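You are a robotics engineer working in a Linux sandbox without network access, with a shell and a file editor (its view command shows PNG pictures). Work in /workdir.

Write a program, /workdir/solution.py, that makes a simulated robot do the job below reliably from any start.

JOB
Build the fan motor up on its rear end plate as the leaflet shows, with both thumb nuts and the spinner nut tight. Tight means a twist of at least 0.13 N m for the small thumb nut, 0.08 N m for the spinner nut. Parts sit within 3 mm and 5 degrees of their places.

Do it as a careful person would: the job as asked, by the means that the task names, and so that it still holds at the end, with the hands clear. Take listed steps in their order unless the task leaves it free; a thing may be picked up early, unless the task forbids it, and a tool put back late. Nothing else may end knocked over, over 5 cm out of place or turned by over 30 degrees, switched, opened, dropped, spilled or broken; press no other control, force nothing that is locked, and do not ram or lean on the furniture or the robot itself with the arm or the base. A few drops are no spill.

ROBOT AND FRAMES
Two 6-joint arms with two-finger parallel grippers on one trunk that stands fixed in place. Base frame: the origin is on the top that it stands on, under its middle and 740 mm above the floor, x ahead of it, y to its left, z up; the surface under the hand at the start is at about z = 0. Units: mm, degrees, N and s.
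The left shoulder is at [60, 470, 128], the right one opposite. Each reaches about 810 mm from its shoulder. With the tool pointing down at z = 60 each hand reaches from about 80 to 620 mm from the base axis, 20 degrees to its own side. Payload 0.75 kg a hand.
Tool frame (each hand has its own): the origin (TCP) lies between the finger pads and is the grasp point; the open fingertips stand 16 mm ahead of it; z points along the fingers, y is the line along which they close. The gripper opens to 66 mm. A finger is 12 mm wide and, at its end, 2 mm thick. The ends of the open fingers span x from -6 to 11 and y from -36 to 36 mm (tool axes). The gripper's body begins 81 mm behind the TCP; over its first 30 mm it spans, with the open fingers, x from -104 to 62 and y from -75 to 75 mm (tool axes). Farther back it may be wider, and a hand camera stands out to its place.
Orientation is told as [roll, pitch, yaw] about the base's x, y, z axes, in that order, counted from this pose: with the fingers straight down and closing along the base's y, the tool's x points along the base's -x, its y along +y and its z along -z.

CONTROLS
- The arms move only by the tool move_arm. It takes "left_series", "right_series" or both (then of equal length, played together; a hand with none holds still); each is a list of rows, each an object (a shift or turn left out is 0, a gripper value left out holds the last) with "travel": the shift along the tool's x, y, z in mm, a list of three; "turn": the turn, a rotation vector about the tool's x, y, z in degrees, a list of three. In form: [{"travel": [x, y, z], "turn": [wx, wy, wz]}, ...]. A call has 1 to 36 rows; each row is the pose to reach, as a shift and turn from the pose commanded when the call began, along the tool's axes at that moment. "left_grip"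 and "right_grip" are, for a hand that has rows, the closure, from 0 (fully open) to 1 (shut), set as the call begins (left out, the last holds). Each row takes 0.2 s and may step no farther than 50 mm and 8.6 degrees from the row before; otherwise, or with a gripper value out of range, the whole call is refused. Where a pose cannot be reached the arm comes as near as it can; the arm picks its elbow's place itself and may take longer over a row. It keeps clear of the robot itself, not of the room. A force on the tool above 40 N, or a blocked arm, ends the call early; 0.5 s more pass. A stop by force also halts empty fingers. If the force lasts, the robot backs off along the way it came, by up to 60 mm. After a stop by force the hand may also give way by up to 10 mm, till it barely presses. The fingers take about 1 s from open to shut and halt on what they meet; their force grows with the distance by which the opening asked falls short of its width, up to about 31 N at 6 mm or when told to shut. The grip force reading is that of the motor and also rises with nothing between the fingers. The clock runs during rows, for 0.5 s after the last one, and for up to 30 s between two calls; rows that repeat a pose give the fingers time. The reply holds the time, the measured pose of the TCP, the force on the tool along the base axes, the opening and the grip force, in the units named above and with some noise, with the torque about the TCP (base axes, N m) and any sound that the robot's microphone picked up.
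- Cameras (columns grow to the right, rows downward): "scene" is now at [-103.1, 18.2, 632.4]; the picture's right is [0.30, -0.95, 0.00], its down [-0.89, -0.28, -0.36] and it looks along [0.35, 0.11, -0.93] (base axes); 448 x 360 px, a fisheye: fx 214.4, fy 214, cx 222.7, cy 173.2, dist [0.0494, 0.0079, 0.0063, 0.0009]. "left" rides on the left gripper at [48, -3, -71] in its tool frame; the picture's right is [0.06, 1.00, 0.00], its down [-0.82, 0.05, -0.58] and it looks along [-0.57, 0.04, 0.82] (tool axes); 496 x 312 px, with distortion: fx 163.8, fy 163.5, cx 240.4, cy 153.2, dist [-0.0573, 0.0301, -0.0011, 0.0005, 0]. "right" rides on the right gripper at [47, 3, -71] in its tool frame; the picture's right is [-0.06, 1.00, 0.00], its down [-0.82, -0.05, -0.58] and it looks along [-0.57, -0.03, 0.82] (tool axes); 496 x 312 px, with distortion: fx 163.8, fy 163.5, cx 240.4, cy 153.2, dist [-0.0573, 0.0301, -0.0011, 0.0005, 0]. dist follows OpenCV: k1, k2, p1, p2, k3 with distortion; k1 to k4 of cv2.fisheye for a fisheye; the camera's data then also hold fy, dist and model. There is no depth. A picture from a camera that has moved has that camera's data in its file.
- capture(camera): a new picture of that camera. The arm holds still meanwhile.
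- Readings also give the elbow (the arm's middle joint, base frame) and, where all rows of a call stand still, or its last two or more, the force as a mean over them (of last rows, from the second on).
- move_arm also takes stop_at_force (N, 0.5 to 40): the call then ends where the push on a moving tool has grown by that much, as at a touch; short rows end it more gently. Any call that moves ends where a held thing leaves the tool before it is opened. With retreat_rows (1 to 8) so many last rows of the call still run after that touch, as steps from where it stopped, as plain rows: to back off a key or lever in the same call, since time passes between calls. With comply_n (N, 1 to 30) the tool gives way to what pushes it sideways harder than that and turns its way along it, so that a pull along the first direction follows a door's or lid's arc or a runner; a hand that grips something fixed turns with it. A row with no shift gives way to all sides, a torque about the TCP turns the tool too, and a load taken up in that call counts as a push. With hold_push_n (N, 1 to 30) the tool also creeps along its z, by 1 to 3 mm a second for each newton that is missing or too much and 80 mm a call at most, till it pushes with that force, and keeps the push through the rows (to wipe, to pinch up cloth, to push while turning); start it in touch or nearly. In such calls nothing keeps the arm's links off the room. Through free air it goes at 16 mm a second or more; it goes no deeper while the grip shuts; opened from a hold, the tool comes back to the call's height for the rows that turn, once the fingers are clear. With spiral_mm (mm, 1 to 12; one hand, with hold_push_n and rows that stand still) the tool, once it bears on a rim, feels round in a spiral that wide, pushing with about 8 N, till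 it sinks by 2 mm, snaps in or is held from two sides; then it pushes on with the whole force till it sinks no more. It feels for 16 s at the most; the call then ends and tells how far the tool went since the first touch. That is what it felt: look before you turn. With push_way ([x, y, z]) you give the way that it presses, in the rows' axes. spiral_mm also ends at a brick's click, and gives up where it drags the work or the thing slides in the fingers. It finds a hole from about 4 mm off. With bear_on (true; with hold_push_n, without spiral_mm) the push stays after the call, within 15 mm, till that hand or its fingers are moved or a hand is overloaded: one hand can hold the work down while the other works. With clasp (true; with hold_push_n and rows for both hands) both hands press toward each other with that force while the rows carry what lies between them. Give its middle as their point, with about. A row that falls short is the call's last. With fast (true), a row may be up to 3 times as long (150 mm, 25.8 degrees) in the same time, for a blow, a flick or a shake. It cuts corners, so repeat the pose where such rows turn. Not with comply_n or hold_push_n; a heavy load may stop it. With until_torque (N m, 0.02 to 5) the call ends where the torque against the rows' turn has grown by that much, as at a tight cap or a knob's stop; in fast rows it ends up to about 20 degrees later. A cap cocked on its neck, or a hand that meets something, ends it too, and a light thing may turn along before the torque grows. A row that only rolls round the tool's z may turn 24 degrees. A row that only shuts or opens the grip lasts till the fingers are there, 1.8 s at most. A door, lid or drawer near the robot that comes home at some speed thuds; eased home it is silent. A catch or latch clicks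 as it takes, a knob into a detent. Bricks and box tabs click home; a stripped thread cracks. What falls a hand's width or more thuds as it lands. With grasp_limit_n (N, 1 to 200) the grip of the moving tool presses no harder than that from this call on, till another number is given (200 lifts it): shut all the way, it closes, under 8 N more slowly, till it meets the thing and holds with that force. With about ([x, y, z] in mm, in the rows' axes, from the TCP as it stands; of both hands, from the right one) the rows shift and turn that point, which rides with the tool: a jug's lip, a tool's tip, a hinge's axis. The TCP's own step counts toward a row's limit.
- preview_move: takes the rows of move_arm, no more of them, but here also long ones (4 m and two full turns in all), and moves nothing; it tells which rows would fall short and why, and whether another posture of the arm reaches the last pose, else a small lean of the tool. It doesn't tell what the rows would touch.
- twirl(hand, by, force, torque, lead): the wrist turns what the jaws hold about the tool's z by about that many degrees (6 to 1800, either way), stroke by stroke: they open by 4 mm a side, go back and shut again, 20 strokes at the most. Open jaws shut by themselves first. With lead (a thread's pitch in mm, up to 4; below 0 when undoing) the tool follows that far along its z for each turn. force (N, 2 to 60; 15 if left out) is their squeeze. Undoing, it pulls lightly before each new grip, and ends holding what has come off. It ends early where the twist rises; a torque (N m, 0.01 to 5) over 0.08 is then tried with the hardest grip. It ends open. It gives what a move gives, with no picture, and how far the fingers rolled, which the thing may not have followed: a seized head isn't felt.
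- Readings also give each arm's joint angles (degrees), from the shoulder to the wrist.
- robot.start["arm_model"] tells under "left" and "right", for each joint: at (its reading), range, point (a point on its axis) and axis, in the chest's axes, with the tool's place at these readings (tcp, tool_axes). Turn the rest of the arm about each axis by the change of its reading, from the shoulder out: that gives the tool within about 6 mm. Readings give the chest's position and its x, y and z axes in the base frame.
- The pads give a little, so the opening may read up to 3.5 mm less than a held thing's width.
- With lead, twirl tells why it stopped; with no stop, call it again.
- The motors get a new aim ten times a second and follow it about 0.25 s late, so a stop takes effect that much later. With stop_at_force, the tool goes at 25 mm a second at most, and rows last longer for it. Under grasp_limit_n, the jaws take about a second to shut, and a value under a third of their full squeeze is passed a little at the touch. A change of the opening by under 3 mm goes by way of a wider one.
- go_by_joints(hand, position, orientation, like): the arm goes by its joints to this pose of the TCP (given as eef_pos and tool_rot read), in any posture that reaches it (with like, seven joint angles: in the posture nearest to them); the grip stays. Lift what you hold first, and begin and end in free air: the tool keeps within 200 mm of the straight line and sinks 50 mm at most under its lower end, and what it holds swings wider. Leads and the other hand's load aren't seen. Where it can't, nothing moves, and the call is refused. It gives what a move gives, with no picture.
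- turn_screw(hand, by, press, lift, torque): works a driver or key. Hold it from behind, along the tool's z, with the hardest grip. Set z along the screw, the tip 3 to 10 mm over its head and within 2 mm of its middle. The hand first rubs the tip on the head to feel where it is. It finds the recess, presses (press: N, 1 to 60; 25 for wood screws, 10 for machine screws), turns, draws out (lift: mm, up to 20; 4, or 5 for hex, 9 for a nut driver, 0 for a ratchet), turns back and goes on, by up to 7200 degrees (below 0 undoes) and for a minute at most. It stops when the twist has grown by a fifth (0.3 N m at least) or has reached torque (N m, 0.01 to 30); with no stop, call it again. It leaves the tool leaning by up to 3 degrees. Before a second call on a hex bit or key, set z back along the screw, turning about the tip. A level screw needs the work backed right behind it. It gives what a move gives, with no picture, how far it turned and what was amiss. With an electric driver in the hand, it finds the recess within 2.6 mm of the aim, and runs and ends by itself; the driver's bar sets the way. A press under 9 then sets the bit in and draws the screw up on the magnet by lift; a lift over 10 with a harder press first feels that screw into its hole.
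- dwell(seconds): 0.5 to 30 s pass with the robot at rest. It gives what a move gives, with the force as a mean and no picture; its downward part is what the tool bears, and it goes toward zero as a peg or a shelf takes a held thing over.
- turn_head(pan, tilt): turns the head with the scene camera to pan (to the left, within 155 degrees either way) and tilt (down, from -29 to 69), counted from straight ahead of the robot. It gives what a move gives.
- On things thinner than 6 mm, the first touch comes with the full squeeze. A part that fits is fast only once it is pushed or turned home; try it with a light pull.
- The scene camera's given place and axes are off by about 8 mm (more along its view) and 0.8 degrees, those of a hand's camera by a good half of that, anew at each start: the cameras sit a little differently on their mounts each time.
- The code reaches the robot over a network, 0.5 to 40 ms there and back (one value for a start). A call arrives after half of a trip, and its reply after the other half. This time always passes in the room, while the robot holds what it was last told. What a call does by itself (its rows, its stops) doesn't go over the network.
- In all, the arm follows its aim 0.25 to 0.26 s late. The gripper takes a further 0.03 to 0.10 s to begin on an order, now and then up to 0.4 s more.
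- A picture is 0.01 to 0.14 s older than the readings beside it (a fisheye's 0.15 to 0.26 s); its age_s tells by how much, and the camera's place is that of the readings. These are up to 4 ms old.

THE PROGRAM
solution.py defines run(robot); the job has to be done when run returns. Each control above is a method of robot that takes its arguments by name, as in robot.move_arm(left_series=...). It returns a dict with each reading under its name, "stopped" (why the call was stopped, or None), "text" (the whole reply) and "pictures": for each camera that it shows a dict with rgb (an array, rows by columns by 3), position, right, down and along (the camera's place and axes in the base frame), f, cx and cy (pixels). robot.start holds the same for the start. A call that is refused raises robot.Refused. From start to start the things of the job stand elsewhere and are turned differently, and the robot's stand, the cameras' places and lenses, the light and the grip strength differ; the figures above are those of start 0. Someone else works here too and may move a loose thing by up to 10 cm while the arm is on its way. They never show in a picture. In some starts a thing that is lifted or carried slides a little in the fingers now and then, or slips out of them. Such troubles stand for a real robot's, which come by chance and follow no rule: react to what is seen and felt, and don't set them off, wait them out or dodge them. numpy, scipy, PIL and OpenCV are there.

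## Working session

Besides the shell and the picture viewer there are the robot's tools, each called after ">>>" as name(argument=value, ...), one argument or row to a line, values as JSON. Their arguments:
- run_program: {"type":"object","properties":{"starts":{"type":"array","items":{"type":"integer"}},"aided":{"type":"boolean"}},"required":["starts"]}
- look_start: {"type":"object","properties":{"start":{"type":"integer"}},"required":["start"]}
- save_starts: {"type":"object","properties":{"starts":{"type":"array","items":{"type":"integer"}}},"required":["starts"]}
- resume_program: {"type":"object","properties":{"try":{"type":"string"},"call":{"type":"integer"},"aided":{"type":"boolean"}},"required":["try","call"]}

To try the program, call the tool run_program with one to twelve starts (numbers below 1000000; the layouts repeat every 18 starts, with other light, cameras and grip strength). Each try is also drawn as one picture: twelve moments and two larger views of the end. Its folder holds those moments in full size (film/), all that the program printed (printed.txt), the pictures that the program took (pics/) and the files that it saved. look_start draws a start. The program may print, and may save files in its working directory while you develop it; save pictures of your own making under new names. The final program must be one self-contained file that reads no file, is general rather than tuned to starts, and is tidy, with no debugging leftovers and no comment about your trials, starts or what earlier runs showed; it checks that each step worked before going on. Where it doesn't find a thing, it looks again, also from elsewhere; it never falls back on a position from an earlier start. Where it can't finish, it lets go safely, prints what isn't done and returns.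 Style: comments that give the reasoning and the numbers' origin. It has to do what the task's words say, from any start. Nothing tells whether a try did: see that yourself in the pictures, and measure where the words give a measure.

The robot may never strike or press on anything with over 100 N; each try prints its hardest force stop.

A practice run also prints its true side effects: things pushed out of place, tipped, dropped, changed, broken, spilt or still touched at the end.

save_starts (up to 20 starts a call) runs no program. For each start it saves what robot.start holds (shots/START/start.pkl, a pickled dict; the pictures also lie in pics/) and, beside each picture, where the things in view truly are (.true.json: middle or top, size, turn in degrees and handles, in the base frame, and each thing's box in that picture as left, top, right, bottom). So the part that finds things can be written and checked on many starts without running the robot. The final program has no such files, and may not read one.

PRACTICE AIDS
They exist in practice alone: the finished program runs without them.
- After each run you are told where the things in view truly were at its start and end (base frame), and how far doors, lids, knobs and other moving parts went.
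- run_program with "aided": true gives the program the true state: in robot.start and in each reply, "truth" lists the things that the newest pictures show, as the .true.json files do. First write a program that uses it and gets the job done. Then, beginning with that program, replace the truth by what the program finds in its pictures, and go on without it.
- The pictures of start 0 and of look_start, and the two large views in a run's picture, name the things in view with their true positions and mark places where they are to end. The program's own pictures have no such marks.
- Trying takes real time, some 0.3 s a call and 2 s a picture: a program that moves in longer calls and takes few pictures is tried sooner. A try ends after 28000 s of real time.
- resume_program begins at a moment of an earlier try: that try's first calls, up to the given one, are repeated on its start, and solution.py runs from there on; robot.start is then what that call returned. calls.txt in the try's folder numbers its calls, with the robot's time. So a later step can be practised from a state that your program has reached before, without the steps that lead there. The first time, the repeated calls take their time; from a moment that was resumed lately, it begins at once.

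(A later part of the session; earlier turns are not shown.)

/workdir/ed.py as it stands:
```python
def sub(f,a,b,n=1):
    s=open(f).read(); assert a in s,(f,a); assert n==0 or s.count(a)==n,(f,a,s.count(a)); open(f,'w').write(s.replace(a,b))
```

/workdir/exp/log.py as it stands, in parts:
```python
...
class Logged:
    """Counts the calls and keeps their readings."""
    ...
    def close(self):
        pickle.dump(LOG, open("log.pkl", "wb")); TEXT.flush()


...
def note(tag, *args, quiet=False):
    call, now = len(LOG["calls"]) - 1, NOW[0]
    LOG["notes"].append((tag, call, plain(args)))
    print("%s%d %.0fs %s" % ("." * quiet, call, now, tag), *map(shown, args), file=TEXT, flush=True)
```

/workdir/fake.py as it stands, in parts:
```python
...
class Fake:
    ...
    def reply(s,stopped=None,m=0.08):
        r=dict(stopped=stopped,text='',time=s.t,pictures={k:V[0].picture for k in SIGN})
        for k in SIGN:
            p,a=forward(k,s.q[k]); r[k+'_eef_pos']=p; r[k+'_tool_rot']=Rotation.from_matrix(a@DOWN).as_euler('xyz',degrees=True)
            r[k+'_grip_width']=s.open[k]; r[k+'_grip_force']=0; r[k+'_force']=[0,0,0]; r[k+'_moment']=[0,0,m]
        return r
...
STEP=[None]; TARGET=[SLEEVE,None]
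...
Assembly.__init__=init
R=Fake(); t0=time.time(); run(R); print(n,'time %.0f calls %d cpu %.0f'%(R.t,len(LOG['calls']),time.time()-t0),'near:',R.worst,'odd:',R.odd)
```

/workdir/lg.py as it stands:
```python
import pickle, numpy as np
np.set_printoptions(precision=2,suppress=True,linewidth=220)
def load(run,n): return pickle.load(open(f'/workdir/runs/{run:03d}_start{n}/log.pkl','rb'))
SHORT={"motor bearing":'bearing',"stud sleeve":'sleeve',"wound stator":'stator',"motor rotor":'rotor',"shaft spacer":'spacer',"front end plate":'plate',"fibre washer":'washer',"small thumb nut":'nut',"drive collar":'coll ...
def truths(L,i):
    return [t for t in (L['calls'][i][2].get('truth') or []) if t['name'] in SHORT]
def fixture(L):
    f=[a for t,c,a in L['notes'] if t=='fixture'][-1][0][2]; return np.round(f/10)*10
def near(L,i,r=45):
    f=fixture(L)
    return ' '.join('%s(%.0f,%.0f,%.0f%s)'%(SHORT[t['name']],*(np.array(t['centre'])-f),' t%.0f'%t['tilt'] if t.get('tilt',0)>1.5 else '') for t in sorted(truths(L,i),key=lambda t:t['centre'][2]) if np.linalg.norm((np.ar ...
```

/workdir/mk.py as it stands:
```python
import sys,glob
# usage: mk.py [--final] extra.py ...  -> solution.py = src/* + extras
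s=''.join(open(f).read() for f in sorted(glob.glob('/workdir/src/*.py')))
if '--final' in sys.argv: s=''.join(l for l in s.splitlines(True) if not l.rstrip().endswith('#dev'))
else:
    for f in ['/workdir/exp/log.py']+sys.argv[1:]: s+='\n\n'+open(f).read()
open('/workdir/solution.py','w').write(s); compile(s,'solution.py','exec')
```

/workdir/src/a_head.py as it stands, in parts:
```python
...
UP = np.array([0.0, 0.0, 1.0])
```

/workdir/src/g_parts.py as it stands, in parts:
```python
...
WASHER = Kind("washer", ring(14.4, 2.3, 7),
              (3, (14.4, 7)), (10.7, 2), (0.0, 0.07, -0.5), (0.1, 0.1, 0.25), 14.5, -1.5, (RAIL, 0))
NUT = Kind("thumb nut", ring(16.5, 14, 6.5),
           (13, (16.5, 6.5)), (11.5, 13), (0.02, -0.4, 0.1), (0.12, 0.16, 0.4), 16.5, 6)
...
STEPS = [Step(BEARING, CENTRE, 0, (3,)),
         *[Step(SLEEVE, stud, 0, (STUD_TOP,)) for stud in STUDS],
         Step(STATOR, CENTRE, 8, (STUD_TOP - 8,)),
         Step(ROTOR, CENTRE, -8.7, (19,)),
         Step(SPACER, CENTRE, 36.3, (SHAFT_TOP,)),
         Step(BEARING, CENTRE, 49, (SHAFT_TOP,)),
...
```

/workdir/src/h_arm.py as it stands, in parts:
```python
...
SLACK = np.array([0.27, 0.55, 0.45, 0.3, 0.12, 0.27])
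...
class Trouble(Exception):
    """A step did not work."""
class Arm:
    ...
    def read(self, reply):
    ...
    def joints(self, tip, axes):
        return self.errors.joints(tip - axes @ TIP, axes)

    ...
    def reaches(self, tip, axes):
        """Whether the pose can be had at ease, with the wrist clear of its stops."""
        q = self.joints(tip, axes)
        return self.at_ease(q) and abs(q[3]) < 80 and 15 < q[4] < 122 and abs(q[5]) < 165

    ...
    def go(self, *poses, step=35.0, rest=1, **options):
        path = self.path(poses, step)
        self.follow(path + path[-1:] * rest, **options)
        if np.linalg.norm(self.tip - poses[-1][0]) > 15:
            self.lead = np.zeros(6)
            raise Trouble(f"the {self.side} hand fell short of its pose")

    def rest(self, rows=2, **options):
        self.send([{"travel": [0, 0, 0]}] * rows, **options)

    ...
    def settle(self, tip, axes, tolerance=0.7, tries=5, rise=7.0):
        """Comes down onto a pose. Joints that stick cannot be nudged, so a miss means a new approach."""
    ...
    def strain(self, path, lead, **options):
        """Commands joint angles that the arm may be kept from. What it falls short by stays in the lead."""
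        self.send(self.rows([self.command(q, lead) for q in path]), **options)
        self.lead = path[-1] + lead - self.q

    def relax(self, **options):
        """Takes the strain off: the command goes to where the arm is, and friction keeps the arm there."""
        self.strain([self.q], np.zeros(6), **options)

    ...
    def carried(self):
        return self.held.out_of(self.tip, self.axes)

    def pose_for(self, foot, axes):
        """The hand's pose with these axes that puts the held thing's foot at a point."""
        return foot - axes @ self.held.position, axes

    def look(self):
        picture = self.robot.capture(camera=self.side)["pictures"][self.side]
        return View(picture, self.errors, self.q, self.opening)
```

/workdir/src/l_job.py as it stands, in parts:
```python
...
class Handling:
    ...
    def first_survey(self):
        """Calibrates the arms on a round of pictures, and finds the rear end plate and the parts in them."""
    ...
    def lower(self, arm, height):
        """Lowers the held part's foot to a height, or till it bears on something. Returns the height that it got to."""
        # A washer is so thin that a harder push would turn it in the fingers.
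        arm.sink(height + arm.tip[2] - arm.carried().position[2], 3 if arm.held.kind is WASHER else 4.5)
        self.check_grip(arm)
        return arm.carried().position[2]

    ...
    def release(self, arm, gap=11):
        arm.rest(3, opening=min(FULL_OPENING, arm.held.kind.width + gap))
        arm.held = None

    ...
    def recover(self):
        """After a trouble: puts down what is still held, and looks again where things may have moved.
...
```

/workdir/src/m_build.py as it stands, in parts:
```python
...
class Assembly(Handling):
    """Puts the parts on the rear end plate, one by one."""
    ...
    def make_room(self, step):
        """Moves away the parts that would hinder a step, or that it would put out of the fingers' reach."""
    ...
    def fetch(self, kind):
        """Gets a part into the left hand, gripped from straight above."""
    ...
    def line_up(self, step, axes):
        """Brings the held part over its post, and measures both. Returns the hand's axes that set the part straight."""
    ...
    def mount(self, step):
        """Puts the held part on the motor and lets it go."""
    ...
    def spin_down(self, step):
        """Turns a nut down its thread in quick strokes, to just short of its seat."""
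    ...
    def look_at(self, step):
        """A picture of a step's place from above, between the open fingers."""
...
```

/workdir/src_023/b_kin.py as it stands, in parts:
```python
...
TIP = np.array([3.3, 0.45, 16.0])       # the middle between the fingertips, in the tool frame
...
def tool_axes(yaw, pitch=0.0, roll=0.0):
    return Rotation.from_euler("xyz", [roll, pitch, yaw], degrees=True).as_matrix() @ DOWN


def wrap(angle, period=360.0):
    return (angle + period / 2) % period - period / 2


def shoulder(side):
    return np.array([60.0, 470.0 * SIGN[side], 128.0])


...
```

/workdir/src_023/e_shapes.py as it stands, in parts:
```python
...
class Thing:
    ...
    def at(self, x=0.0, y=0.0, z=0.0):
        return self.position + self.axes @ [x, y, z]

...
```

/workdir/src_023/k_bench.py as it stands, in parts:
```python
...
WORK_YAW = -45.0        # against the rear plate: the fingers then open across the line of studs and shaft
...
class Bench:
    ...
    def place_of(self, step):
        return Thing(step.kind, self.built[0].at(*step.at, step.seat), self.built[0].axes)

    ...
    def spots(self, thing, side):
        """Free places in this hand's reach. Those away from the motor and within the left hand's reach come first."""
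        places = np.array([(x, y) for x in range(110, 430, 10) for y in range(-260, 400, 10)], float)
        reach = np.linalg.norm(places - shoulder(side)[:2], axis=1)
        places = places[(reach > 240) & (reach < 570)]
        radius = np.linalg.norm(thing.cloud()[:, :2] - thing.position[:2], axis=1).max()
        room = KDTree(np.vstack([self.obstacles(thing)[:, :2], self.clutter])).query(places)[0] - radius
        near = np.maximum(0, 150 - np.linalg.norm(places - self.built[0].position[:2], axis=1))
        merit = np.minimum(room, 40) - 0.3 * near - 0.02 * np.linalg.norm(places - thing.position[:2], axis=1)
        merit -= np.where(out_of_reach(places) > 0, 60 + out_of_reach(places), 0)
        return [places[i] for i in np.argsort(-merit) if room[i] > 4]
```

```bash
cd /workdir && python - <<'EOF'
from ed import sub
sub('src/k_bench.py','''        places = places[(reach > 240) & (reach < 570)]
''','''        # Nearer to the left shoulder than 285 mm, the left hand cannot take a tall part from above.
        places = places[(reach > 240) & (reach < 570) & (np.linalg.norm(places - shoulder("left")[:2], axis=1) > 285)]
''')
EOF
cat > exp/nut2.py <<'EOF'
def run(robot):
    robot = Logged(robot)
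    job = Assembly(robot)
    try:
        nut_experiment(job, robot)
    except Exception:
        note("CRASH", traceback.format_exc()); print(traceback.format_exc()[-300:])
    finally:
        robot.close()


def true_of(arm, name, near, r=12):
    ts = [t for t in arm.reply.get("truth") or [] if t["name"] == name and np.linalg.norm(np.array(t["centre"][:2]) - near[:2]) < r]
    return (*ts[0]["centre"], ts[0]["yaw"], ts[0].get("tilt", 0)) if ts else (np.nan,) * 5


def retry(job, action):
    for _ in range(3):
        try:
            job.recover()
            return action()
        except Trouble as t:
            note("TROUBLE", str(t))
    raise Trouble("gave up")


def nut_experiment(job, robot):
    job.first_survey()
    arm, bench = job.left, job.bench
    fx = bench.built[0]
    for step, offsets in ((STEPS[10], [(0, 0), (1.5, 0), (-1.5, 0), (0, -1.5), (0, 1.5)]), (STEPS[11], [(0, 0), (0, 1), (-1, 0), (0, -1), (1.3, 0)])):
        note("STEP", "washer")
        retry(job, lambda: (job.make_room(step), job.fetch(WASHER)))
        axes = job.line_up(step, fx.axes @ tool_axes(WORK_YAW))
        place = fx.at(*step.at) + job.bias
        for i, o in enumerate(offsets):
            foot = place + axes @ np.r_[o, 0] + 74 * UP
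            if i: arm.go(arm.pose_for(foot + 6 * UP, axes), step=6)
            off = arm.settle(*arm.pose_for(foot, axes))
            h = job.lower(arm, place[2] + 57)
            note("peck", o, off, h - place[2], (arm.carried().position - place) @ axes, true_of(arm, "fibre washer", place), arm.reply["left_force"])
        arm.relax()
        job.release(arm)
        note("let go", true_of(arm, "fibre washer", place))
        view = job.look_at(step)
        note("after", true_of(arm, "fibre washer", place))
        bench.wanted.remove(WASHER)
    step = STEPS[12]
    note("STEP", "nut")
    retry(job, lambda: (job.fetch(NUT), job.mount(step)))
    place = bench.place_of(step).position + job.bias
    true = lambda: true_of(arm, "small thumb nut", place)
    note("mounted", true(), true_of(arm, "fibre washer", place))
    job.spin_down(step)
    note("spun", true())
    top = place + 14 * UP
    for pitch, roll, dx, s in [(0, 0, -2.5, 6), (0, 0, -2.5, 6), (0, 0, -2.5, 14), (0, 6, -2.5, 12), (0, -6, -2.5, 12), (0, 12, -2.5, 11),
                               (0, 0, -7, 14), (0, 0, 7, 14), (15, 0, -4, 13), (-15, 0, 4, 13), (-30, 0, 2.5, 14), (-45, 0, 0, 14), (0, 0, -2.5, 6)]:
        def pose(k, up=0.0):
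            axes = fx.axes @ tool_axes(WORK_YAW + 22 - 3 * k, pitch, roll)
            return top - axes @ [dx, 0, -s] + up * UP, axes
        if not arm.reaches(*pose(0)):
            note("skip", pitch, roll); continue

        def twist():
            lever = arm.tip - arm.axes @ TIP - top
            return arm.reply["left_moment"][2] + np.cross(lever, arm.reply["left_force"])[2] / 1000

        def step_to(k):
            q = arm.joints(*pose(k)); change = q - arm.joints(*pose(k - 1))
            arm.strain([q] * 2, np.where(abs(change) > 0.05, np.sign(change) * SLACK, np.clip(lead, -SLACK, SLACK)))
        arm.go((arm.tip + 18 * UP, arm.axes), pose(0, 18), opening=30, rest=1)
        arm.settle(*pose(0), 1.0, tries=3)
        lead = arm.lead
        idle = []
        for k in range(1, 5):
            step_to(k); idle.append(twist())
        arm.look()
        before = (arm.tip - pose(4)[0]) @ arm.axes
        arm.rest(1, opening=0)
        y0, out = true()[3], []
        for k in range(5, 15):
            step_to(k); out.append((twist() - np.mean(idle[1:]), -wrap(true()[3] - y0), arm.opening, *arm.reply["left_force"], *((arm.tip - pose(k)[0]) @ arm.axes)))
        out = np.array(out)
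        note("variant", (pitch, roll, dx, s), before, np.array(idle), arm.reply["left_grip_force"], y0, "\n   ", out[:, 0].round(2), out[:, 1], "\n   ", out[-1, 2:], out)
        arm.relax()
        arm.rest(3, opening=30)
    arm.go((arm.tip + 50 * UP, arm.axes))
EOF
python mk.py exp/nut2.py && cat > /tmp/fk.py <<'EOF'
s=open('/workdir/fake.py').read().replace("R=Fake()","exec(open('/workdir/exp/'+sys.argv[2]).read()); STEP[0]=STEPS[12]; R=Fake()")
exec(s)
EOF
cp /tmp/fk.py fake2.py; python fake2.py 2 nut2.py 2>&1 | tail -5 | cut -c1-600; grep -v "^\." /tmp/fake2/log.txt | grep -E "peck|skip|CRASH|TROUBLE|spun|mounted|tug" | cut -c1-160 | head -20
```

```text
2 time 659 calls 567 cpu 8 near: {} odd: {}
110 149s peck [0 0] [ 0.02 -0.01  0.01] 56.07 [ -0.04   0.   -56.07] [nan nan nan nan nan] [0 0 0]
118 157s peck [1.50 0] [ 0.01 -0.01  0.01] 56.04 [  1.48  -0.   -56.04] [nan nan nan nan nan] [0 0 0]
126 165s peck [-1.50 0] [ 0.   -0.    0.01] 56.03 [ -1.51  -0.   -56.03] [nan nan nan nan nan] [0 0 0]
134 172s peck [0 -1.50] [ 0.   -0.01  0.01] 56.03 [ -0.02  -1.5  -56.03] [nan nan nan nan nan] [0 0 0]
142 180s peck [0 1.50] [ 0.01 -0.01  0.  ] 56.03 [ -0.02   1.49 -56.03] [nan nan nan nan nan] [0 0 0]
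167 208s peck [0 0] [ 0.02 -0.    0.01] 56.04 [ -0.03   0.   -56.04] [nan nan nan nan nan] [0 0 0]
175 215s peck [0 1] [ 0.01 -0.01  0.02] 56.05 [ -0.04   0.99 -56.05] [nan nan nan nan nan] [0 0 0]
183 223s peck [-1 0] [ 0.01 -0.02  0.02] 56.05 [ -1.04  -0.01 -56.05] [nan nan nan nan nan] [0 0 0]
191 231s peck [0 -1] [ 0.01 -0.02  0.02] 56.05 [ -0.04  -1.01 -56.05] [nan nan nan nan nan] [0 0 0]
199 238s peck [1.30 0] [ 0.01 -0.02  0.02] 56.05 [  1.26  -0.01 -56.05] [nan nan nan nan nan] [0 0 0]
246 302s tug 0.00 [0 0 0]
249 304s mounted [nan nan nan nan nan] [nan nan nan nan nan]
325 425s spun [nan nan nan nan nan]
485 580s skip 15 0
```

>>> run_program(
  starts=[2,6,22,11,15,3],
  aided=true,
)

```text
start 2: the program ran to its end; ended at 804 s after 564 calls; force stops 0; side effects: none; picture: runs/025_start2/film.png
truly, at the start (base frame, mm): motor bearing middle [253.0, 178.0, 21.0], turned -109.0 degrees; motor bearing middle [270.0, 229.0, 21.0], turned -109.0 degrees; stud sleeve middle [168.0, 139.0, 8.0], turned 88.0 degrees; stud sleeve middle [264.0, 60.0, 8.0], turned 42.0 degrees; stud sleeve middle [404.0, 75.0, 8.0], turned 46.0 degrees; wound stator middle [389.0, 3.0, 18.0], turned 64.0 degrees; motor rotor middle [127.0, 54.0, 64.0], turned 7.0 degrees; shaft spacer middle [325.0, 301.0, 7.0], turned -128.0 degrees; front end plate middle [224.0, 333.0, 5.0], turned 76.0 degrees; fibre washer middle [406.0, 241.0, 18.0], turned -92.0 degrees; fibre washer middle [370.0, 242.0, 18.0], turned -92.0 degrees; drive collar middle [449.0, -250.0, 5.0], turned -14.0 degrees; fan impeller middle [415.0, -138.0, 11.0], turned -92.0 degrees; small thumb nut middle [389.0, -281.0, 7.0], turned 118.0 degrees; spinner nut middle [255.0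, 15.0, 12.0], turned -70.0 degrees; rotor block middle [275.0, -95.0, 13.0], turned -90.0 degrees
truly, at the end (base frame, mm): motor bearing middle [270.0, 229.0, 21.0], turned -109.0 degrees; stud sleeve middle [264.0, 60.0, 8.0], turned 42.0 degrees; stud sleeve middle [404.0, 75.0, 8.0], turned 46.0 degrees; wound stator middle [389.0, 3.0, 18.0], turned 64.0 degrees; motor rotor middle [127.0, 54.0, 64.0], turned 7.0 degrees; front end plate middle [224.0, 333.0, 5.0], turned 76.0 degrees; fibre washer middle [287.0, 53.0, 31.0], turned -162.0 degrees; fibre washer middle [333.0, 7.0, 31.0], turned -127.0 degrees; fan impeller middle [415.0, -138.0, 11.0], turned -92.0 degrees; small thumb nut middle [333.0, 7.0, 96.0], turned -170.0 degrees; spinner nut middle [255.0, 15.0, 12.0], turned -70.0 degrees; rotor block middle [275.0, -95.0, 13.0], turned -90.0 degrees; parts rest middle [386.0, 192.0, 9.0], turned -92.0 degrees; wide wedge middle [297.0, -384.0, 26.0], turned -90.0 degrees; wide wedge middle [261.0, -346.0, 26.0], turned -90.0 degrees; wide wedge middle [297.0, -346.0, 26.0], turned -90.0 degrees
n path]), **options)
    ~~~~~~~~~^^^^^^^^^^^^^^^^^^^^^^^^^^^^^^^^^^^^^^^^^^^^^^^^^^^^^^^^^^^^^
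  File "solution.py", line 794, in send
    raise Trouble(self.reply["stopped"])
<run_path>.Trouble: stopped in row 1 (left hand): the held thing left the tool; the commanded pose is now the measured one

start 6: the program ran to its end; ended at 832 s after 575 calls; force stops 0; side effects: none; picture: runs/025_start6/film.png
truly, at the start (base frame, mm): motor bearing middle [213.0, 39.0, 21.0], turned -97.0 degrees; motor bearing middle [219.0, 92.0, 21.0], turned -97.0 degrees; stud sleeve middle [195.0, -46.0, 8.0], turned -32.0 degrees; stud sleeve middle [367.0, 74.0, 8.0], turned 15.0 degrees; stud sleeve middle [218.0, 198.0, 8.0], turned 127.0 degrees; wound stator middle [319.0, 254.0, 18.0], turned 161.0 degrees; motor rotor middle [365.0, -1.0, 64.0], turned -67.0 degrees; shaft spacer middle [241.0, 294.0, 7.0], turned 65.0 degrees; front end plate middle [174.0, -77.0, 19.0], turned -159.0 degrees; fibre washer middle [428.0, 220.0, 18.0], turned -90.0 degrees; fibre washer middle [392.0, 220.0, 18.0], turned -90.0 degrees; drive collar middle [176.0, -184.0, 5.0], turned 67.0 degrees; fan impeller middle [389.0, -131.0, 11.0], turned -95.0 degrees; small thumb nut middle [172.0, -92.0, 7.0], turned -78.0 degrees; spinner nut middle [525.0, -217.0, 12.0], turned 7.0 degrees; rotor block middle [275.0, -95.0, 13.0], turned -90.0 degrees
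truly, at the end (base frame, mm): motor bearing middle [213.0, 39.0, 21.0], turned -96.0 degrees; stud sleeve middle [195.0, -46.0, 8.0], turned -32.0 degrees; stud sleeve middle [367.0, 74.0, 8.0], turned 15.0 degrees; wound stator middle [319.0, 254.0, 18.0], turned 161.0 degrees; motor rotor middle [369.0, -10.0, 63.0], turned -67.0 degrees; front end plate middle [123.0, 130.0, 5.0], turned -179.0 degrees; fibre washer middle [249.0, 76.0, 1.0], turned 138.0 degrees; fibre washer middle [333.0, 7.0, 31.0], turned -128.0 degrees; drive collar middle [176.0, -184.0, 5.0], turned 67.0 degrees; fan impeller middle [389.0, -131.0, 11.0], turned -95.0 degrees; small thumb nut middle [159.0, -141.0, 7.0], turned -178.0 degrees; small thumb nut middle [333.0, 7.0, 96.0], turned -3.0 degrees; spinner nut middle [525.0, -217.0, 12.0], turned 7.0 degrees; rotor block middle [275.0, -95.0, 13.0], turned -90.0 degrees; bearing rest middle [216.0, 65.0, 9.0], turned -97.0 degrees; parts rest middle [410.0, 170.0, 9.0], turned -90.0 degrees
n path]), **options)
    ~~~~~~~~~^^^^^^^^^^^^^^^^^^^^^^^^^^^^^^^^^^^^^^^^^^^^^^^^^^^^^^^^^^^^^
  File "solution.py", line 794, in send
    raise Trouble(self.reply["stopped"])
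<run_path>.Trouble: stopped in row 2 (left hand): the held thing left the tool; the commanded pose is now the measured one

start 22: the program ran to its end; ended at 927 s after 680 calls; force stops 0; side effects: none; picture: runs/025_start22/film.png
truly, at the start (base frame, mm): motor bearing middle [269.0, 239.0, 21.0], turned -103.0 degrees; motor bearing middle [281.0, 292.0, 21.0], turned -103.0 degrees; stud sleeve middle [326.0, 187.0, 8.0], turned 74.0 degrees; stud sleeve middle [341.0, 278.0, 8.0], turned 139.0 degrees; stud sleeve middle [272.0, 167.0, 8.0], turned 2.0 degrees; wound stator middle [215.0, 112.0, 18.0], turned 167.0 degrees; motor rotor middle [102.0, 52.0, 64.0], turned -39.0 degrees; shaft spacer middle [212.0, 253.0, 7.0], turned 17.0 degrees; front end plate middle [420.0, 116.0, 10.0], turned -83.0 degrees; fibre washer middle [397.0, 254.0, 18.0], turned -92.0 degrees; drive collar middle [142.0, 122.0, 5.0], turned -132.0 degrees; fan impeller middle [404.0, -61.0, 11.0], turned 105.0 degrees; small thumb nut middle [299.0, -170.0, 7.0], turned -2.0 degrees; small thumb nut middle [262.0, -165.0, 7.0], turned -44.0 degrees; spinner nut middle [206.0, 45.0, 12.0], turned -7.0 degrees; rotor block middle [275.0, -45.0, 13.0], turned -90.0 degrees
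truly, at the end (base frame, mm): stud sleeve middle [326.0, 187.0, 8.0], turned 74.0 degrees; stud sleeve middle [341.0, 278.0, 8.0], turned 139.0 degrees; stud sleeve middle [272.0, 167.0, 8.0], turned 2.0 degrees; wound stator middle [215.0, 112.0, 18.0], turned 167.0 degrees; motor rotor middle [102.0, 52.0, 64.0], turned -39.0 degrees; front end plate middle [421.0, 374.0, 5.0], turned -31.0 degrees; fibre washer middle [287.0, 103.0, 31.0], turned -165.0 degrees; fibre washer middle [333.0, 57.0, 31.0], turned -143.0 degrees; fan impeller middle [404.0, -61.0, 11.0], turned 105.0 degrees; small thumb nut middle [299.0, -170.0, 7.0], turned -2.0 degrees; small thumb nut middle [333.0, 57.0, 96.0], turned 77.0 degrees; spinner nut middle [206.0, 45.0, 12.0], turned -7.0 degrees; rotor block middle [275.0, -45.0, 13.0], turned -90.0 degrees; parts rest middle [413.0, 203.0, 9.0], turned -92.0 degrees; wide wedge middle [261.0, -334.0, 26.0], turned -90.0 degrees; wide wedge middle [297.0, -334.0, 26.0], turned -90.0 degrees

start 11: the program ran to its end; ended at 775 s after 554 calls; force stops 0; side effects: fm nut1 is still touched; picture: runs/025_start11/film.png
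truly, at the start (base frame, mm): motor bearing middle [175.0, 168.0, 21.0], turned -89.0 degrees; motor bearing middle [173.0, 222.0, 21.0], turned -89.0 degrees; stud sleeve middle [192.0, 82.0, 8.0], turned 128.0 degrees; wound stator middle [259.0, 196.0, 18.0], turned -81.0 degrees; motor rotor middle [139.0, -147.0, 64.0], turned -52.0 degrees; shaft spacer middle [324.0, 54.0, 7.0], turned 91.0 degrees; front end plate middle [376.0, 306.0, 5.0], turned -2.0 degrees; fibre washer middle [378.0, 220.0, 18.0], turned -90.0 degrees; fibre washer middle [342.0, 220.0, 18.0], turned -90.0 degrees; drive collar middle [245.0, 97.0, 5.0], turned 93.0 degrees; fan impeller middle [345.0, -94.0, 11.0], turned -81.0 degrees; small thumb nut middle [188.0, -35.0, 7.0], turned -117.0 degrees; spinner nut middle [249.0, -200.0, 12.0], turned 152.0 degrees; parts rest middle [360.0, 170.0, 9.0], turned -90.0 degrees; bearing rest middle [174.0, 195.0, 9.0], turned -89.0 degrees; wide wedge middle [283.0, -384.0, 26.0], turned -90.0 degrees
truly, at the end (base frame, mm): stud sleeve middle [192.0, 82.0, 8.0], turned 128.0 degrees; wound stator middle [259.0, 196.0, 18.0], turned -81.0 degrees; motor rotor middle [139.0, -147.0, 64.0], turned -52.0 degrees; shaft spacer middle [324.0, 54.0, 7.0], turned 91.0 degrees; front end plate middle [376.0, 306.0, 5.0], turned -2.0 degrees; fibre washer middle [237.0, 53.0, 31.0], turned -121.0 degrees; drive collar middle [245.0, 97.0, 5.0], turned 93.0 degrees; fan impeller middle [345.0, -94.0, 11.0], turned -81.0 degrees; small thumb nut middle [283.0, 7.0, 96.0], turned -12.0 degrees; spinner nut middle [249.0, -200.0, 12.0], turned 152.0 degrees; rotor block middle [225.0, -95.0, 13.0], turned -90.0 degrees; parts rest middle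 [360.0, 170.0, 9.0], turned -90.0 degrees; wide wedge middle [247.0, -384.0, 26.0], turned -90.0 degrees; wide wedge middle [211.0, -384.0, 26.0], turned -90.0 degrees; wide wedge middle [283.0, -384.0, 26.0], turned -90.0 degrees; wide wedge middle [247.0, -346.0, 26.0], turned -90.0 degrees
n path]), **options)
    ~~~~~~~~~^^^^^^^^^^^^^^^^^^^^^^^^^^^^^^^^^^^^^^^^^^^^^^^^^^^^^^^^^^^^^
  File "solution.py", line 794, in send
    raise Trouble(self.reply["stopped"])
<run_path>.Trouble: stopped in row 1 (left hand): the held thing left the tool; the commanded pose is now the measured one

start 15: the program ran to its end; ended at 763 s after 536 calls; force stops 0; side effects: none; picture: runs/025_start15/film.png
truly, at the start (base frame, mm): motor bearing middle [194.0, 124.0, 21.0], turned -87.0 degrees; motor bearing middle [191.0, 177.0, 21.0], turned -87.0 degrees; stud sleeve middle [193.0, 37.0, 8.0], turned -69.0 degrees; stud sleeve middle [353.0, 246.0, 8.0], turned -166.0 degrees; stud sleeve middle [391.0, 33.0, 8.0], turned -72.0 degrees; wound stator middle [121.0, 179.0, 18.0], turned 84.0 degrees; motor rotor middle [111.0, 38.0, 64.0], turned -171.0 degrees; shaft spacer middle [203.0, -35.0, 7.0], turned -49.0 degrees; front end plate middle [262.0, 187.0, 5.0], turned 161.0 degrees; fibre washer middle [389.0, 187.0, 18.0], turned -98.0 degrees; fibre washer middle [353.0, 192.0, 18.0], turned -98.0 degrees; drive collar middle [298.0, -37.0, 5.0], turned 179.0 degrees; fan impeller middle [337.0, -142.0, 11.0], turned 90.0 degrees; small thumb nut middle [325.0, -247.0, 7.0], turned -49.0 degrees; small thumb nut middle [243.0, -206.0, 7.0], turned 28.0 degrees; spinner nut middle [164.0, -239.0, 12.0], turned -82.0 degrees
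truly, at the end (base frame, mm): motor bearing middle [194.0, 124.0, 21.0], turned -87.0 degrees; motor bearing middle [191.0, 177.0, 21.0], turned -87.0 degrees; stud sleeve middle [193.0, 37.0, 8.0], turned -69.0 degrees; stud sleeve middle [353.0, 246.0, 8.0], turned -166.0 degrees; stud sleeve middle [391.0, 33.0, 8.0], turned -72.0 degrees; wound stator middle [121.0, 179.0, 18.0], turned 84.0 degrees; motor rotor middle [111.0, 38.0, 64.0], turned -171.0 degrees; shaft spacer middle [203.0, -35.0, 7.0], turned -49.0 degrees; front end plate middle [262.0, 187.0, 5.0], turned 161.0 degrees; fibre washer middle [237.0, 53.0, 31.0], turned -143.0 degrees; fibre washer middle [283.0, 7.0, 31.0], turned -147.0 degrees; drive collar middle [298.0, -37.0, 5.0], turned 179.0 degrees; fan impeller middle [337.0, -142.0, 11.0], turned 90.0 degrees; small thumb nut middle [325.0, -247.0, 7.0], turned -49.0 degrees; small thumb nut middle [283.0, 7.0, 96.0], turned 116.0 degrees; spinner nut middle [164.0, -239.0, 12.0], turned -82.0 degrees
ravel": [0, 0, 0]}] * rows, **options)
    ~~~~~~~~~^^^^^^^^^^^^^^^^^^^^^^^^^^^^^^^^^^^^^^^^^^^
  File "solution.py", line 794, in send
    raise Trouble(self.reply["stopped"])
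<run_path>.Trouble: stopped in row 1 (left hand): the held thing left the tool; the commanded pose is now the measured one

start 3: the program ran to its end; ended at 785 s after 601 calls; force stops 0; side effects: none; picture: runs/025_start3/film.png
truly, at the start (base frame, mm): motor bearing middle [279.0, 294.0, 21.0], turned -83.0 degrees; motor bearing middle [273.0, 347.0, 21.0], turned -83.0 degrees; stud sleeve middle [345.0, 324.0, 8.0], turned -4.0 degrees; stud sleeve middle [160.0, 104.0, 8.0], turned -137.0 degrees; stud sleeve middle [199.0, 96.0, 8.0], turned 70.0 degrees; wound stator middle [72.0, 290.0, 18.0], turned -102.0 degrees; motor rotor middle [232.0, 188.0, 64.0], turned 148.0 degrees; shaft spacer middle [358.0, 97.0, 7.0], turned -143.0 degrees; front end plate middle [221.0, 481.0, 5.0], turned -143.0 degrees; fan impeller middle [382.0, 9.0, 11.0], turned -92.0 degrees; small thumb nut middle [384.0, -94.0, 7.0], turned -49.0 degrees; small thumb nut middle [248.0, -23.0, 7.0], turned 155.0 degrees; spinner nut middle [176.0, -14.0, 12.0], turned 102.0 degrees; bearing rest middle [276.0, 321.0, 9.0], turned -83.0 degrees; stator leaflet middle [559.0, -390.0, 133.0], turned -90.0 degrees; parts rest middle [428.0, 302.0, 9.0], turned -79.0 degrees
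truly, at the end (base frame, mm): stud sleeve middle [345.0, 324.0, 8.0], turned -4.0 degrees; stud sleeve middle [199.0, 96.0, 8.0], turned 70.0 degrees; wound stator middle [72.0, 290.0, 18.0], turned -102.0 degrees; motor rotor middle [232.0, 188.0, 64.0], turned 148.0 degrees; shaft spacer middle [358.0, 97.0, 7.0], turned -143.0 degrees; front end plate middle [221.0, 481.0, 5.0], turned -143.0 degrees; fibre washer middle [287.0, 203.0, 31.0], turned -153.0 degrees; fibre washer middle [333.0, 157.0, 31.0], turned -125.0 degrees; fan impeller middle [382.0, 9.0, 11.0], turned -92.0 degrees; small thumb nut middle [384.0, -94.0, 7.0], turned -49.0 degrees; small thumb nut middle [333.0, 157.0, 96.0], turned -143.0 degrees; spinner nut middle [176.0, -14.0, 12.0], turned 102.0 degrees; rotor block middle [275.0, 55.0, 13.0], turned -90.0 degrees; bearing rest middle [276.0, 321.0, 9.0], turned -83.0 degrees; parts rest middle [428.0, 302.0, 9.0], turned -79.0 degrees; narrow wedge middle [297.0, -546.0, 26.0], turned -90.0 degrees
```

```bash
cd /workdir && python - <<'EOF'
from lg import *
np.set_printoptions(precision=2,suppress=True,linewidth=250)
for n in (2,6,22,11,15,3):
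    L=load(25,n); print('== start',n)
    for t,c,a in L['notes']:
        if t=='variant':
            o=a[-1]; print(tuple(a[0]),'g%.0f'%a[3],'idle %.2f'%np.mean(a[2][1:]),'b',a[1].round(1),' '.join('%2.0f'%(100*x) for x in o[:,0]),'| turned %.0f w%.1f'%(o[-1,1],o[-1,2]),o[-1,6:].round(1))
        if t in('skip','TROUBLE','tug','spun'): print(t,a)
EOF
```

```text
== start 2
TROUBLE ['a thumb nut was not where it had been']
tug [np.float64(0.2026801891982899), [1.3, -2.6, -7.9]]
spun [[333.0, 7.0, 96.0, -147.0, 0]]
(0, 0, -2.5, 6) g24 idle 0.07 b [2.  0.1 2.6]  5  5  8  5 11  8 13 14 10 12 | turned 16 w15.8 [ 1.2 -0.2  2.5]
(0, 0, -2.5, 6) g24 idle 0.06 b [ 1.9 -0.4  0.4] 10  7  9 11 11  9 11 12 15 13 | turned -0 w15.8 [ 1.8 -0.2  0.6]
(0, 0, -2.5, 14) g24 idle 0.08 b [ 0.5 -0.5  2.3]  7  3  2  8  9 11  7  8  8 15 | turned -0 w15.9 [ 1.4 -0.2  3. ]
(0, 6, -2.5, 12) g24 idle 0.07 b [-0.3  0.7  3.6] 11  8  5 15  4  6  8 15 13 15 | turned -0 w15.8 [-0.1 -0.9  3.7]
(0, -6, -2.5, 12) g24 idle 0.08 b [-1.  -2.5 -1.7] 13 12 14 10 10 11  5  8 11 17 | turned -0 w16.4 [-0.4  0.5 -1.4]
(0, 12, -2.5, 11) g24 idle 0.07 b [-0.3  0.6 -0.7] 10 10 11  9 12 19 19 14 15 18 | turned -0 w17.4 [ 1.3 -0.9 -0.2]
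(0, 0, -7, 14) g24 idle 0.07 b [ 0.1 -1.  -1.9] -3  8 18  9  8 16 15  8 18 14 | turned 7 w13.6 [ 3.  -0.2 -1.8]
== start 6
tug [np.float64(0.26179085499509824), [-5.6, 7.4, -15.7]]
spun [[333.0, 7.0, 96.0, 13.0, 0]]
(0, 0, -2.5, 6) g25 idle 0.07 b [0.9 0.5 1.6] 13 14 12 10  7  6 11 17 12 11 | turned 6 w15.7 [1.  0.3 1.4]
(0, 0, -2.5, 6) g25 idle 0.07 b [ 2.2 -0.4  5.3] 15 19 18  4 20 18 13 15 10 15 | turned 10 w15.1 [5.1 0.6 5.3]
(0, 0, -2.5, 14) g24 idle 0.07 b [ 1.5 -1.2  4.1]  9 19 16 18 15 17  6 14 12 18 | turned -0 w15.1 [5.2 0.3 4.3]
(0, 6, -2.5, 12) g25 idle 0.06 b [0.6 2.4 2.5] 17 19 23 18 21 24 18 21 21 16 | turned -0 w15.9 [ 5.3 -0.3  2.1]
(0, -6, -2.5, 12) g25 idle 0.09 b [-1.2 -0.8 -1. ] 15 15 12 10 10 13 11  3  9  8 | turned -0 w16.3 [-0.2  0.9 -1.1]
(0, 12, -2.5, 11) g25 idle 0.08 b [-1.6  1.5 -1.9] 15 18 16 10 12 13  5 13 14 16 | turned -0 w17.3 [-1.6 -0.6 -2.4]
(0, 0, -7, 14) g25 idle 0.09 b [ 0.4 -1.2  2.3] -4  4  6  9  9 15 17 21 13 12 | turned -0 w13.7 [3.9 0.2 2.3]
== start 22
tug [np.float64(0.21128890877088224), [-0.1, -1.6, -15.4]]
spun [[333.0, 57.0, 96.0, 90.0, 0]]
(0, 0, -2.5, 6) g34 idle 0.07 b [ 0.3 -1.1  2.5] 11  7 12 11 11 12 10  6  7  7 | turned 3 w16.0 [ 0.5 -0.1  2.7]
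(0, 0, -2.5, 6) g33 idle 0.06 b [ 2.2 -0.5  1.4] 14 14 19 17 15 21 21  5 17 14 | turned 10 w15.7 [ 4.1 -0.1  2. ]
(0, 0, -2.5, 14) g33 idle 0.07 b [ 1.1 -0.5  2. ]  7 14 16 14 16 16 20  4 15 18 | turned -0 w15.7 [ 4.  -0.2  2.1]
(0, 6, -2.5, 12) g33 idle 0.05 b [-0.2  1.4  2.5] 14 14 15 17 16 14 14 16 14 11 | turned -0 w16.0 [ 0.  -1.1  2.5]
(0, -6, -2.5, 12) g33 idle 0.06 b [-0.7 -0.8 -1.5]  7 14 13 16 14 17 15 14  9 10 | turned -0 w16.4 [-0.6  0.5 -1.9]
(0, 12, -2.5, 11) g33 idle 0.03 b [-1.2  1.2  2.1] 17 17 15 17 16 17 18 13 17 14 | turned -0 w16.7 [-1.2 -1.4  2.8]
(0, 0, -7, 14) g33 idle 0.05 b [ 2.3 -1.2  2.1] 10 29 20  4 13 11  8  4  5 -2 | turned -0 w11.9 [ 6.2 -0.   2.6]
(0, 0, 7, 14) g24 idle 0.10 b [-1.   0.6 -1.8] -1 -3 -8 -6 -6 -2 -6 -1 -2 -3 | turned -0 w0.0 [-9.1  4.7 -3.2]
(15, 0, -4, 13) g33 idle 0.06 b [-0.8  1.  -3.6] 12 11 13 14 16 17 12 11 12 11 | turned -0 w15.8 [ 0.1  0.  -2.5]
(-15, 0, 4, 13) g33 idle 0.05 b [ 0.9 -0.1  0. ] 14  9 12 16 13 12 11  7 16 13 | turned -0 w15.4 [-1.8  0.3  0.3]
(-30, 0, 2.5, 14) g33 idle 0.06 b [0.8 0.4 0.1]  4 10 14  7 10 11  5  7 10 11 | turned -0 w15.2 [-1.4  0.3  1.6]
(-45, 0, 0, 14) g33 idle 0.03 b [-0.3  0.9  0.9]  9 14 18 12  2  5 -0  1  3  9 | turned -0 w15.2 [-1.3  0.7  1.5]
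(0, 0, -2.5, 6) g33 idle 0.04 b [ 1.5 -0.9  3.7] 10 17 18 16 16 15 15 13 20 18 | turned -0 w15.9 [ 3.9 -0.3  3.8]
== start 11
TROUBLE ['a thumb nut was not where it had been']
tug [np.float64(8.255522039553625), [-0.8, 0.9, -1.8]]
tug [np.float64(-0.02559323816380754), [-3.6, 3.8, -16.1]]
spun [[283.0, 7.0, 96.0, -4.0, 0]]
(0, 0, -2.5, 6) g33 idle 0.04 b [0.4 0.2 2.3] 21 22 17 21 15 20 18 17 14 12 | turned 9 w15.8 [ 1.  -0.1  3.2]
(0, 0, -2.5, 6) g33 idle 0.04 b [-0.8  0.9 -1.2] 18 19 24 10 23 19 17 17 16 19 | turned -0 w15.8 [ 0.1  0.2 -0.8]
(0, 0, -2.5, 14) g33 idle 0.07 b [-0.1  1.5  0.3] 18 19 21 18 19 17 21 16 17  7 | turned -0 w15.6 [ 3.3 -0.1  0.5]
(0, 6, -2.5, 12) g33 idle 0.06 b [0.3 1.  3.5] 21 21 21 24 24 23  1 27 29 23 | turned -0 w15.8 [ 3.5 -0.9  3.2]
(0, -6, -2.5, 12) g34 idle 0.05 b [-0.1 -1.7 -2.3] 22 20 15 25 22 17 17 20 16 22 | turned -0 w16.4 [-0.   0.5 -2.2]
(0, 12, -2.5, 11) g32 idle 0.09 b [-0.9  0.4  4.7] 21 13 20 22 16 13 16 14 15 -1 | turned -0 w16.5 [ 0.8 -1.9  5. ]
(0, 0, -7, 14) g33 idle 0.04 b [ 1.4 -0.8  2.2]  4 15 13 12 15 23 12 17 10  8 | turned -0 w12.5 [ 4.6 -0.1  2.7]
== start 15
tug [np.float64(1.9575563664540567), [-2.9, 5.6, -16.5]]
spun [[283.0, 7.0, 96.0, 134.0, 0]]
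(0, 0, -2.5, 6) g33 idle 0.06 b [ 1.  -0.7  2.3] 12 13 12 10 15 13 10 14 10 12 | turned 9 w16.0 [0.8 0.2 2.6]
(0, 0, -2.5, 6) g33 idle 0.09 b [ 0.6 -0.4  2.4] 15  8 14 14 11 16 14 10  4 13 | turned 6 w15.5 [3.4 0.3 2.6]
(0, 0, -2.5, 14) g33 idle 0.07 b [ 0.4 -0.3  3.7] 10 11 12 19 16 15 13 20 19  9 | turned 3 w15.1 [3.  0.1 3.7]
(0, 6, -2.5, 12) g33 idle 0.03 b [0.8 0.9 3.6] 14 19 21 18 22 24 24 19 23 15 | turned -0 w15.7 [ 2.9 -0.4  3.6]
(0, -6, -2.5, 12) g33 idle 0.05 b [-0.9 -0.5 -1.2] 13 14 15 11 15 16 16 15 13 10 | turned -0 w16.1 [-0.5  0.9 -1. ]
(0, 12, -2.5, 11) g34 idle 0.07 b [-0.4  0.8  4.5] 11 14 19 11 15 17 22 17 18 17 | turned -0 w15.8 [ 2.9 -1.2  4.7]
(0, 0, -7, 14) g34 idle 0.05 b [ 1.1 -1.5  3.8] 13 14 18 23 15 21 15  3 11  4 | turned -0 w12.6 [5.4 0.2 4.4]
== start 3
tug [np.float64(1.3880530712071817), [2.8, -0.9, -16.7]]
spun [[333.0, 157.0, 96.0, -134.0, 0]]
(0, 0, -2.5, 6) g33 idle 0.04 b [ 1.8 -0.3  2.7] 14 15 17 12 -4 13 12 13  8 13 | turned 2 w15.9 [2.3 0.7 3.1]
(0, 0, -2.5, 6) g33 idle 0.04 b [ 1.  -1.3  2.2] 13 11 14 13 17 10  8  5 18  8 | turned -0 w15.6 [0.5 1.  2.6]
(0, 0, -2.5, 14) g33 idle 0.05 b [ 2.4 -0.7  1.5] 16 17 19 15 17 15 16 20 13 15 | turned 9 w15.5 [4.6 1.1 1.5]
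(0, 6, -2.5, 12) g32 idle 0.07 b [-0.5  1.   0.5] 14 11 18 15 14  9 11  8 11  4 | turned -0 w16.3 [0.6 0.3 0.6]
(0, -6, -2.5, 12) g33 idle 0.04 b [-0.9 -3.2 -0.9] 11  7 16 17 17 15 18 16 16 15 | turned 1 w16.3 [-1.3  1.3 -1. ]
(0, 12, -2.5, 11) g33 idle 0.05 b [-1.1  1.5  0.8] 16 18 23 22 16 17 13 15  8  8 | turned -0 w17.0 [ 0.5 -0.2  0.5]
(0, 0, -7, 14) g33 idle 0.05 b [1.8 0.3 3.2] 29 18  6  8 13 10 -2  4 -1 10 | turned 1 w11.5 [6.4 0.7 3.3]
(0, 0, 7, 14) g33 idle 0.06 b [1.3 1.6 1.8] 14 16 13 17 16 17 15 18  6 11 | turned -0 w15.4 [-0.4  1.   1.6]
(15, 0, -4, 13) g33 idle 0.06 b [-1.2  1.6 -0.2] 11 15 15 14 15 15 14 14 10 18 | turned -0 w15.3 [2.  0.7 0.7]
(-15, 0, 4, 13) g33 idle 0.03 b [-0.3 -0.6 -0.7] 13 14 15 13 16 17 11 17 12 12 | turned -0 w15.3 [-3.   1.2  0.1]
(-30, 0, 2.5, 14) g33 idle 0.05 b [-0.8  0.7 -1.2] 10 10  9  9  5 -2  8  5  5  3 | turned -0 w14.9 [-3.5  1.1  0.5]
(-45, 0, 0, 14) g33 idle 0.07 b [-1.3 -0.6 -0.6] 11 11  4 -6  4 -5 -7 10  2 12 | turned 1 w15.2 [-4.   0.5  1.2]
(0, 0, -2.5, 6) g34 idle 0.05 b [ 1.7 -0.3  2.7] 16 16 16 16 18 17 16 15 14 17 | turned -0 w15.2 [4.6 0.8 2.7]
```

```bash
cd /workdir && python - <<'EOF'
from lg import *
np.set_printoptions(precision=1,suppress=True,linewidth=250)
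for n in (2,6,22,11,15,3):
    L=load(25,n); print('== start',n); s=''
    for t,c,a in L['notes']:
        if t=='post': s+='\npost %.1f %.2f '%(a[0][1],a[1])
        if t=='peck': s+='| %s h%.1f (%.1f %.1f) T%.0f t%.0f '%(tuple(a[0]),a[2],*a[3][:2],a[4][2]-31,a[4][4])
        if t in('let go','after'): s+='%s z%.0f t%.0f '%(t,a[0][2]-31,a[0][4])
        if t=='low': s+='low %.1f %s '%(a[0],a[1])
    print(s)
EOF
```

```text
== start 2

post 0.5 0.54 | (0, 0) h72.8 (-0.7 0.0) T72 t0 | (1.5, 0) h67.7 (0.4 -0.4) T67 t0 | (-1.5, 0) h71.7 (-2.7 -0.5) T71 t0 | (0, -1.5) h69.0 (0.8 -3.4) T68 t1 | (0, 1.5) h60.6 (0.3 0.0) T60 t0 let go z0 t0 after z0 t0 
post 0.2 0.62 | (0, 0) h67.7 (-0.4 -0.5) T67 t0 | (0, 1) h55.9 (0.9 0.2) T56 t0 | (-1, 0) h68.6 (-1.2 -0.6) T68 t0 | (0, -1) h68.1 (-0.4 -1.2) T68 t0 | (1.3, 0) h57.7 (1.1 -0.3) T57 t0 let go z0 t0 after z0 t0 
post 0.4 0.65 low 1.7 [ 0.3 -1. ] 
== start 6

post 0.7 0.39 | (0, 0) h66.4 (-0.1 0.1) T67 t0 | (1.5, 0) h78.4 (0.2 -0.4) T79 t1 | (-1.5, 0) h66.6 (-1.4 -0.0) T67 t0 | (0, -1.5) h74.0 (-1.6 -1.9) T74 t0 | (0, 1.5) h66.9 (-0.9 0.7) T67 t0 let go z0 t0 after z0 t0 
post 0.6 0.57 | (0, 0) h58.3 (0.2 -0.2) T58 t0 | (0, 1) h57.2 (0.6 -0.2) T57 t0 | (-1, 0) h68.2 (-3.2 -1.8) T68 t0 | (0, -1) h67.5 (0.4 -1.3) T68 t0 | (1.3, 0) h68.3 (2.2 -1.2) T68 t0 let go znan tnan after znan tnan 
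post 0.3 0.29 low 9.8 [-0.6 -1.9] low -2.1 [ 1.  -0.4] 
== start 22

post 0.4 0.45 | (0, 0) h68.6 (-0.1 0.1) T70 t1 | (1.5, 0) h67.4 (2.7 0.4) T68 t1 | (-1.5, 0) h74.5 (-2.3 0.0) T75 t1 | (0, -1.5) h73.0 (-0.4 -1.3) T74 t1 | (0, 1.5) h65.5 (-0.3 0.2) T66 t1 let go z0 t0 after z0 t0 
post 0.7 0.74 | (0, 0) h57.0 (0.1 -0.1) T58 t1 | (0, 1) h56.8 (-0.0 0.2) T58 t0 | (-1, 0) h66.2 (-0.9 -0.0) T67 t0 | (0, -1) h67.2 (-0.8 -1.8) T68 t0 | (1.3, 0) h58.1 (0.7 -0.1) T59 t1 let go z0 t0 after z0 t0 
post -0.2 0.56 low -0.2 [-0.3  0.2] 
== start 11

post 0.3 0.55 | (0, 0) h57.2 (-1.1 0.2) T58 t1 | (1.5, 0) h67.3 (2.1 -0.5) Tnan tnan | (-1.5, 0) h66.0 (-2.1 -0.2) T67 t1 | (0, -1.5) h73.7 (-1.2 -2.5) Tnan tnan | (0, 1.5) h67.3 (0.3 2.0) T68 t1 let go znan tnan after znan tnan 
post 0.2 0.73 | (0, 0) h65.8 (-0.5 0.2) T67 t2 | (0, 1) h69.6 (-0.6 1.0) T71 t1 | (-1, 0) h65.9 (-1.0 -0.5) T67 t2 | (0, -1) h69.9 (-0.5 -1.4) Tnan tnan | (1.3, 0) h66.3 (-0.2 -0.5) Tnan tnan let go z0 t0 after z0 t0 
post -0.2 0.62 low 2.0 [-1.  -1.8] low 12.4 [-1.  -2.2] low 13.4 [ 2.  -2.8] low -0.6 [0.8 0.2] 
== start 15

post 0.7 0.58 | (0, 0) h62.7 (-0.9 -0.0) T62 t1 | (1.5, 0) h68.5 (2.1 -0.6) T68 t1 | (-1.5, 0) h55.2 (-0.8 -0.1) T55 t1 | (0, -1.5) h68.6 (-0.4 -2.0) T68 t1 | (0, 1.5) h57.3 (-0.7 0.3) T57 t1 let go z0 t0 after z0 t0 
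post -0.1 0.71 | (0, 0) h56.7 (-0.0 0.0) T57 t0 | (0, 1) h57.1 (0.5 0.3) T57 t1 | (-1, 0) h57.8 (-0.1 0.6) T58 t0 | (0, -1) h68.4 (-1.0 -1.5) T68 t0 | (1.3, 0) h67.0 (0.6 -0.5) T67 t0 let go z0 t0 after z0 t0 
post -0.2 0.39 low 0.3 [0.1 0.3] 
== start 3

post 0.2 0.41 | (0, 0) h58.3 (-1.1 0.8) T58 t0 | (1.5, 0) h68.6 (1.4 -0.7) T68 t0 | (-1.5, 0) h67.1 (-0.9 0.5) T67 t1 | (0, -1.5) h68.7 (-1.5 -1.7) T68 t0 | (0, 1.5) h67.6 (-1.5 1.5) T67 t0 let go z0 t0 after z0 t0 
post 0.7 0.59 | (0, 0) h58.5 (0.7 -0.0) T57 t0 | (0, 1) h57.7 (1.1 0.5) T57 t0 | (-1, 0) h69.1 (-2.0 -0.4) T68 t1 | (0, -1) h69.2 (-0.7 -1.5) T68 t1 | (1.3, 0) h67.9 (0.3 -0.1) T67 t1 let go z0 t0 after z0 t0 
post -0.7 0.65 low -1.0 [0.7 0.2] 
```

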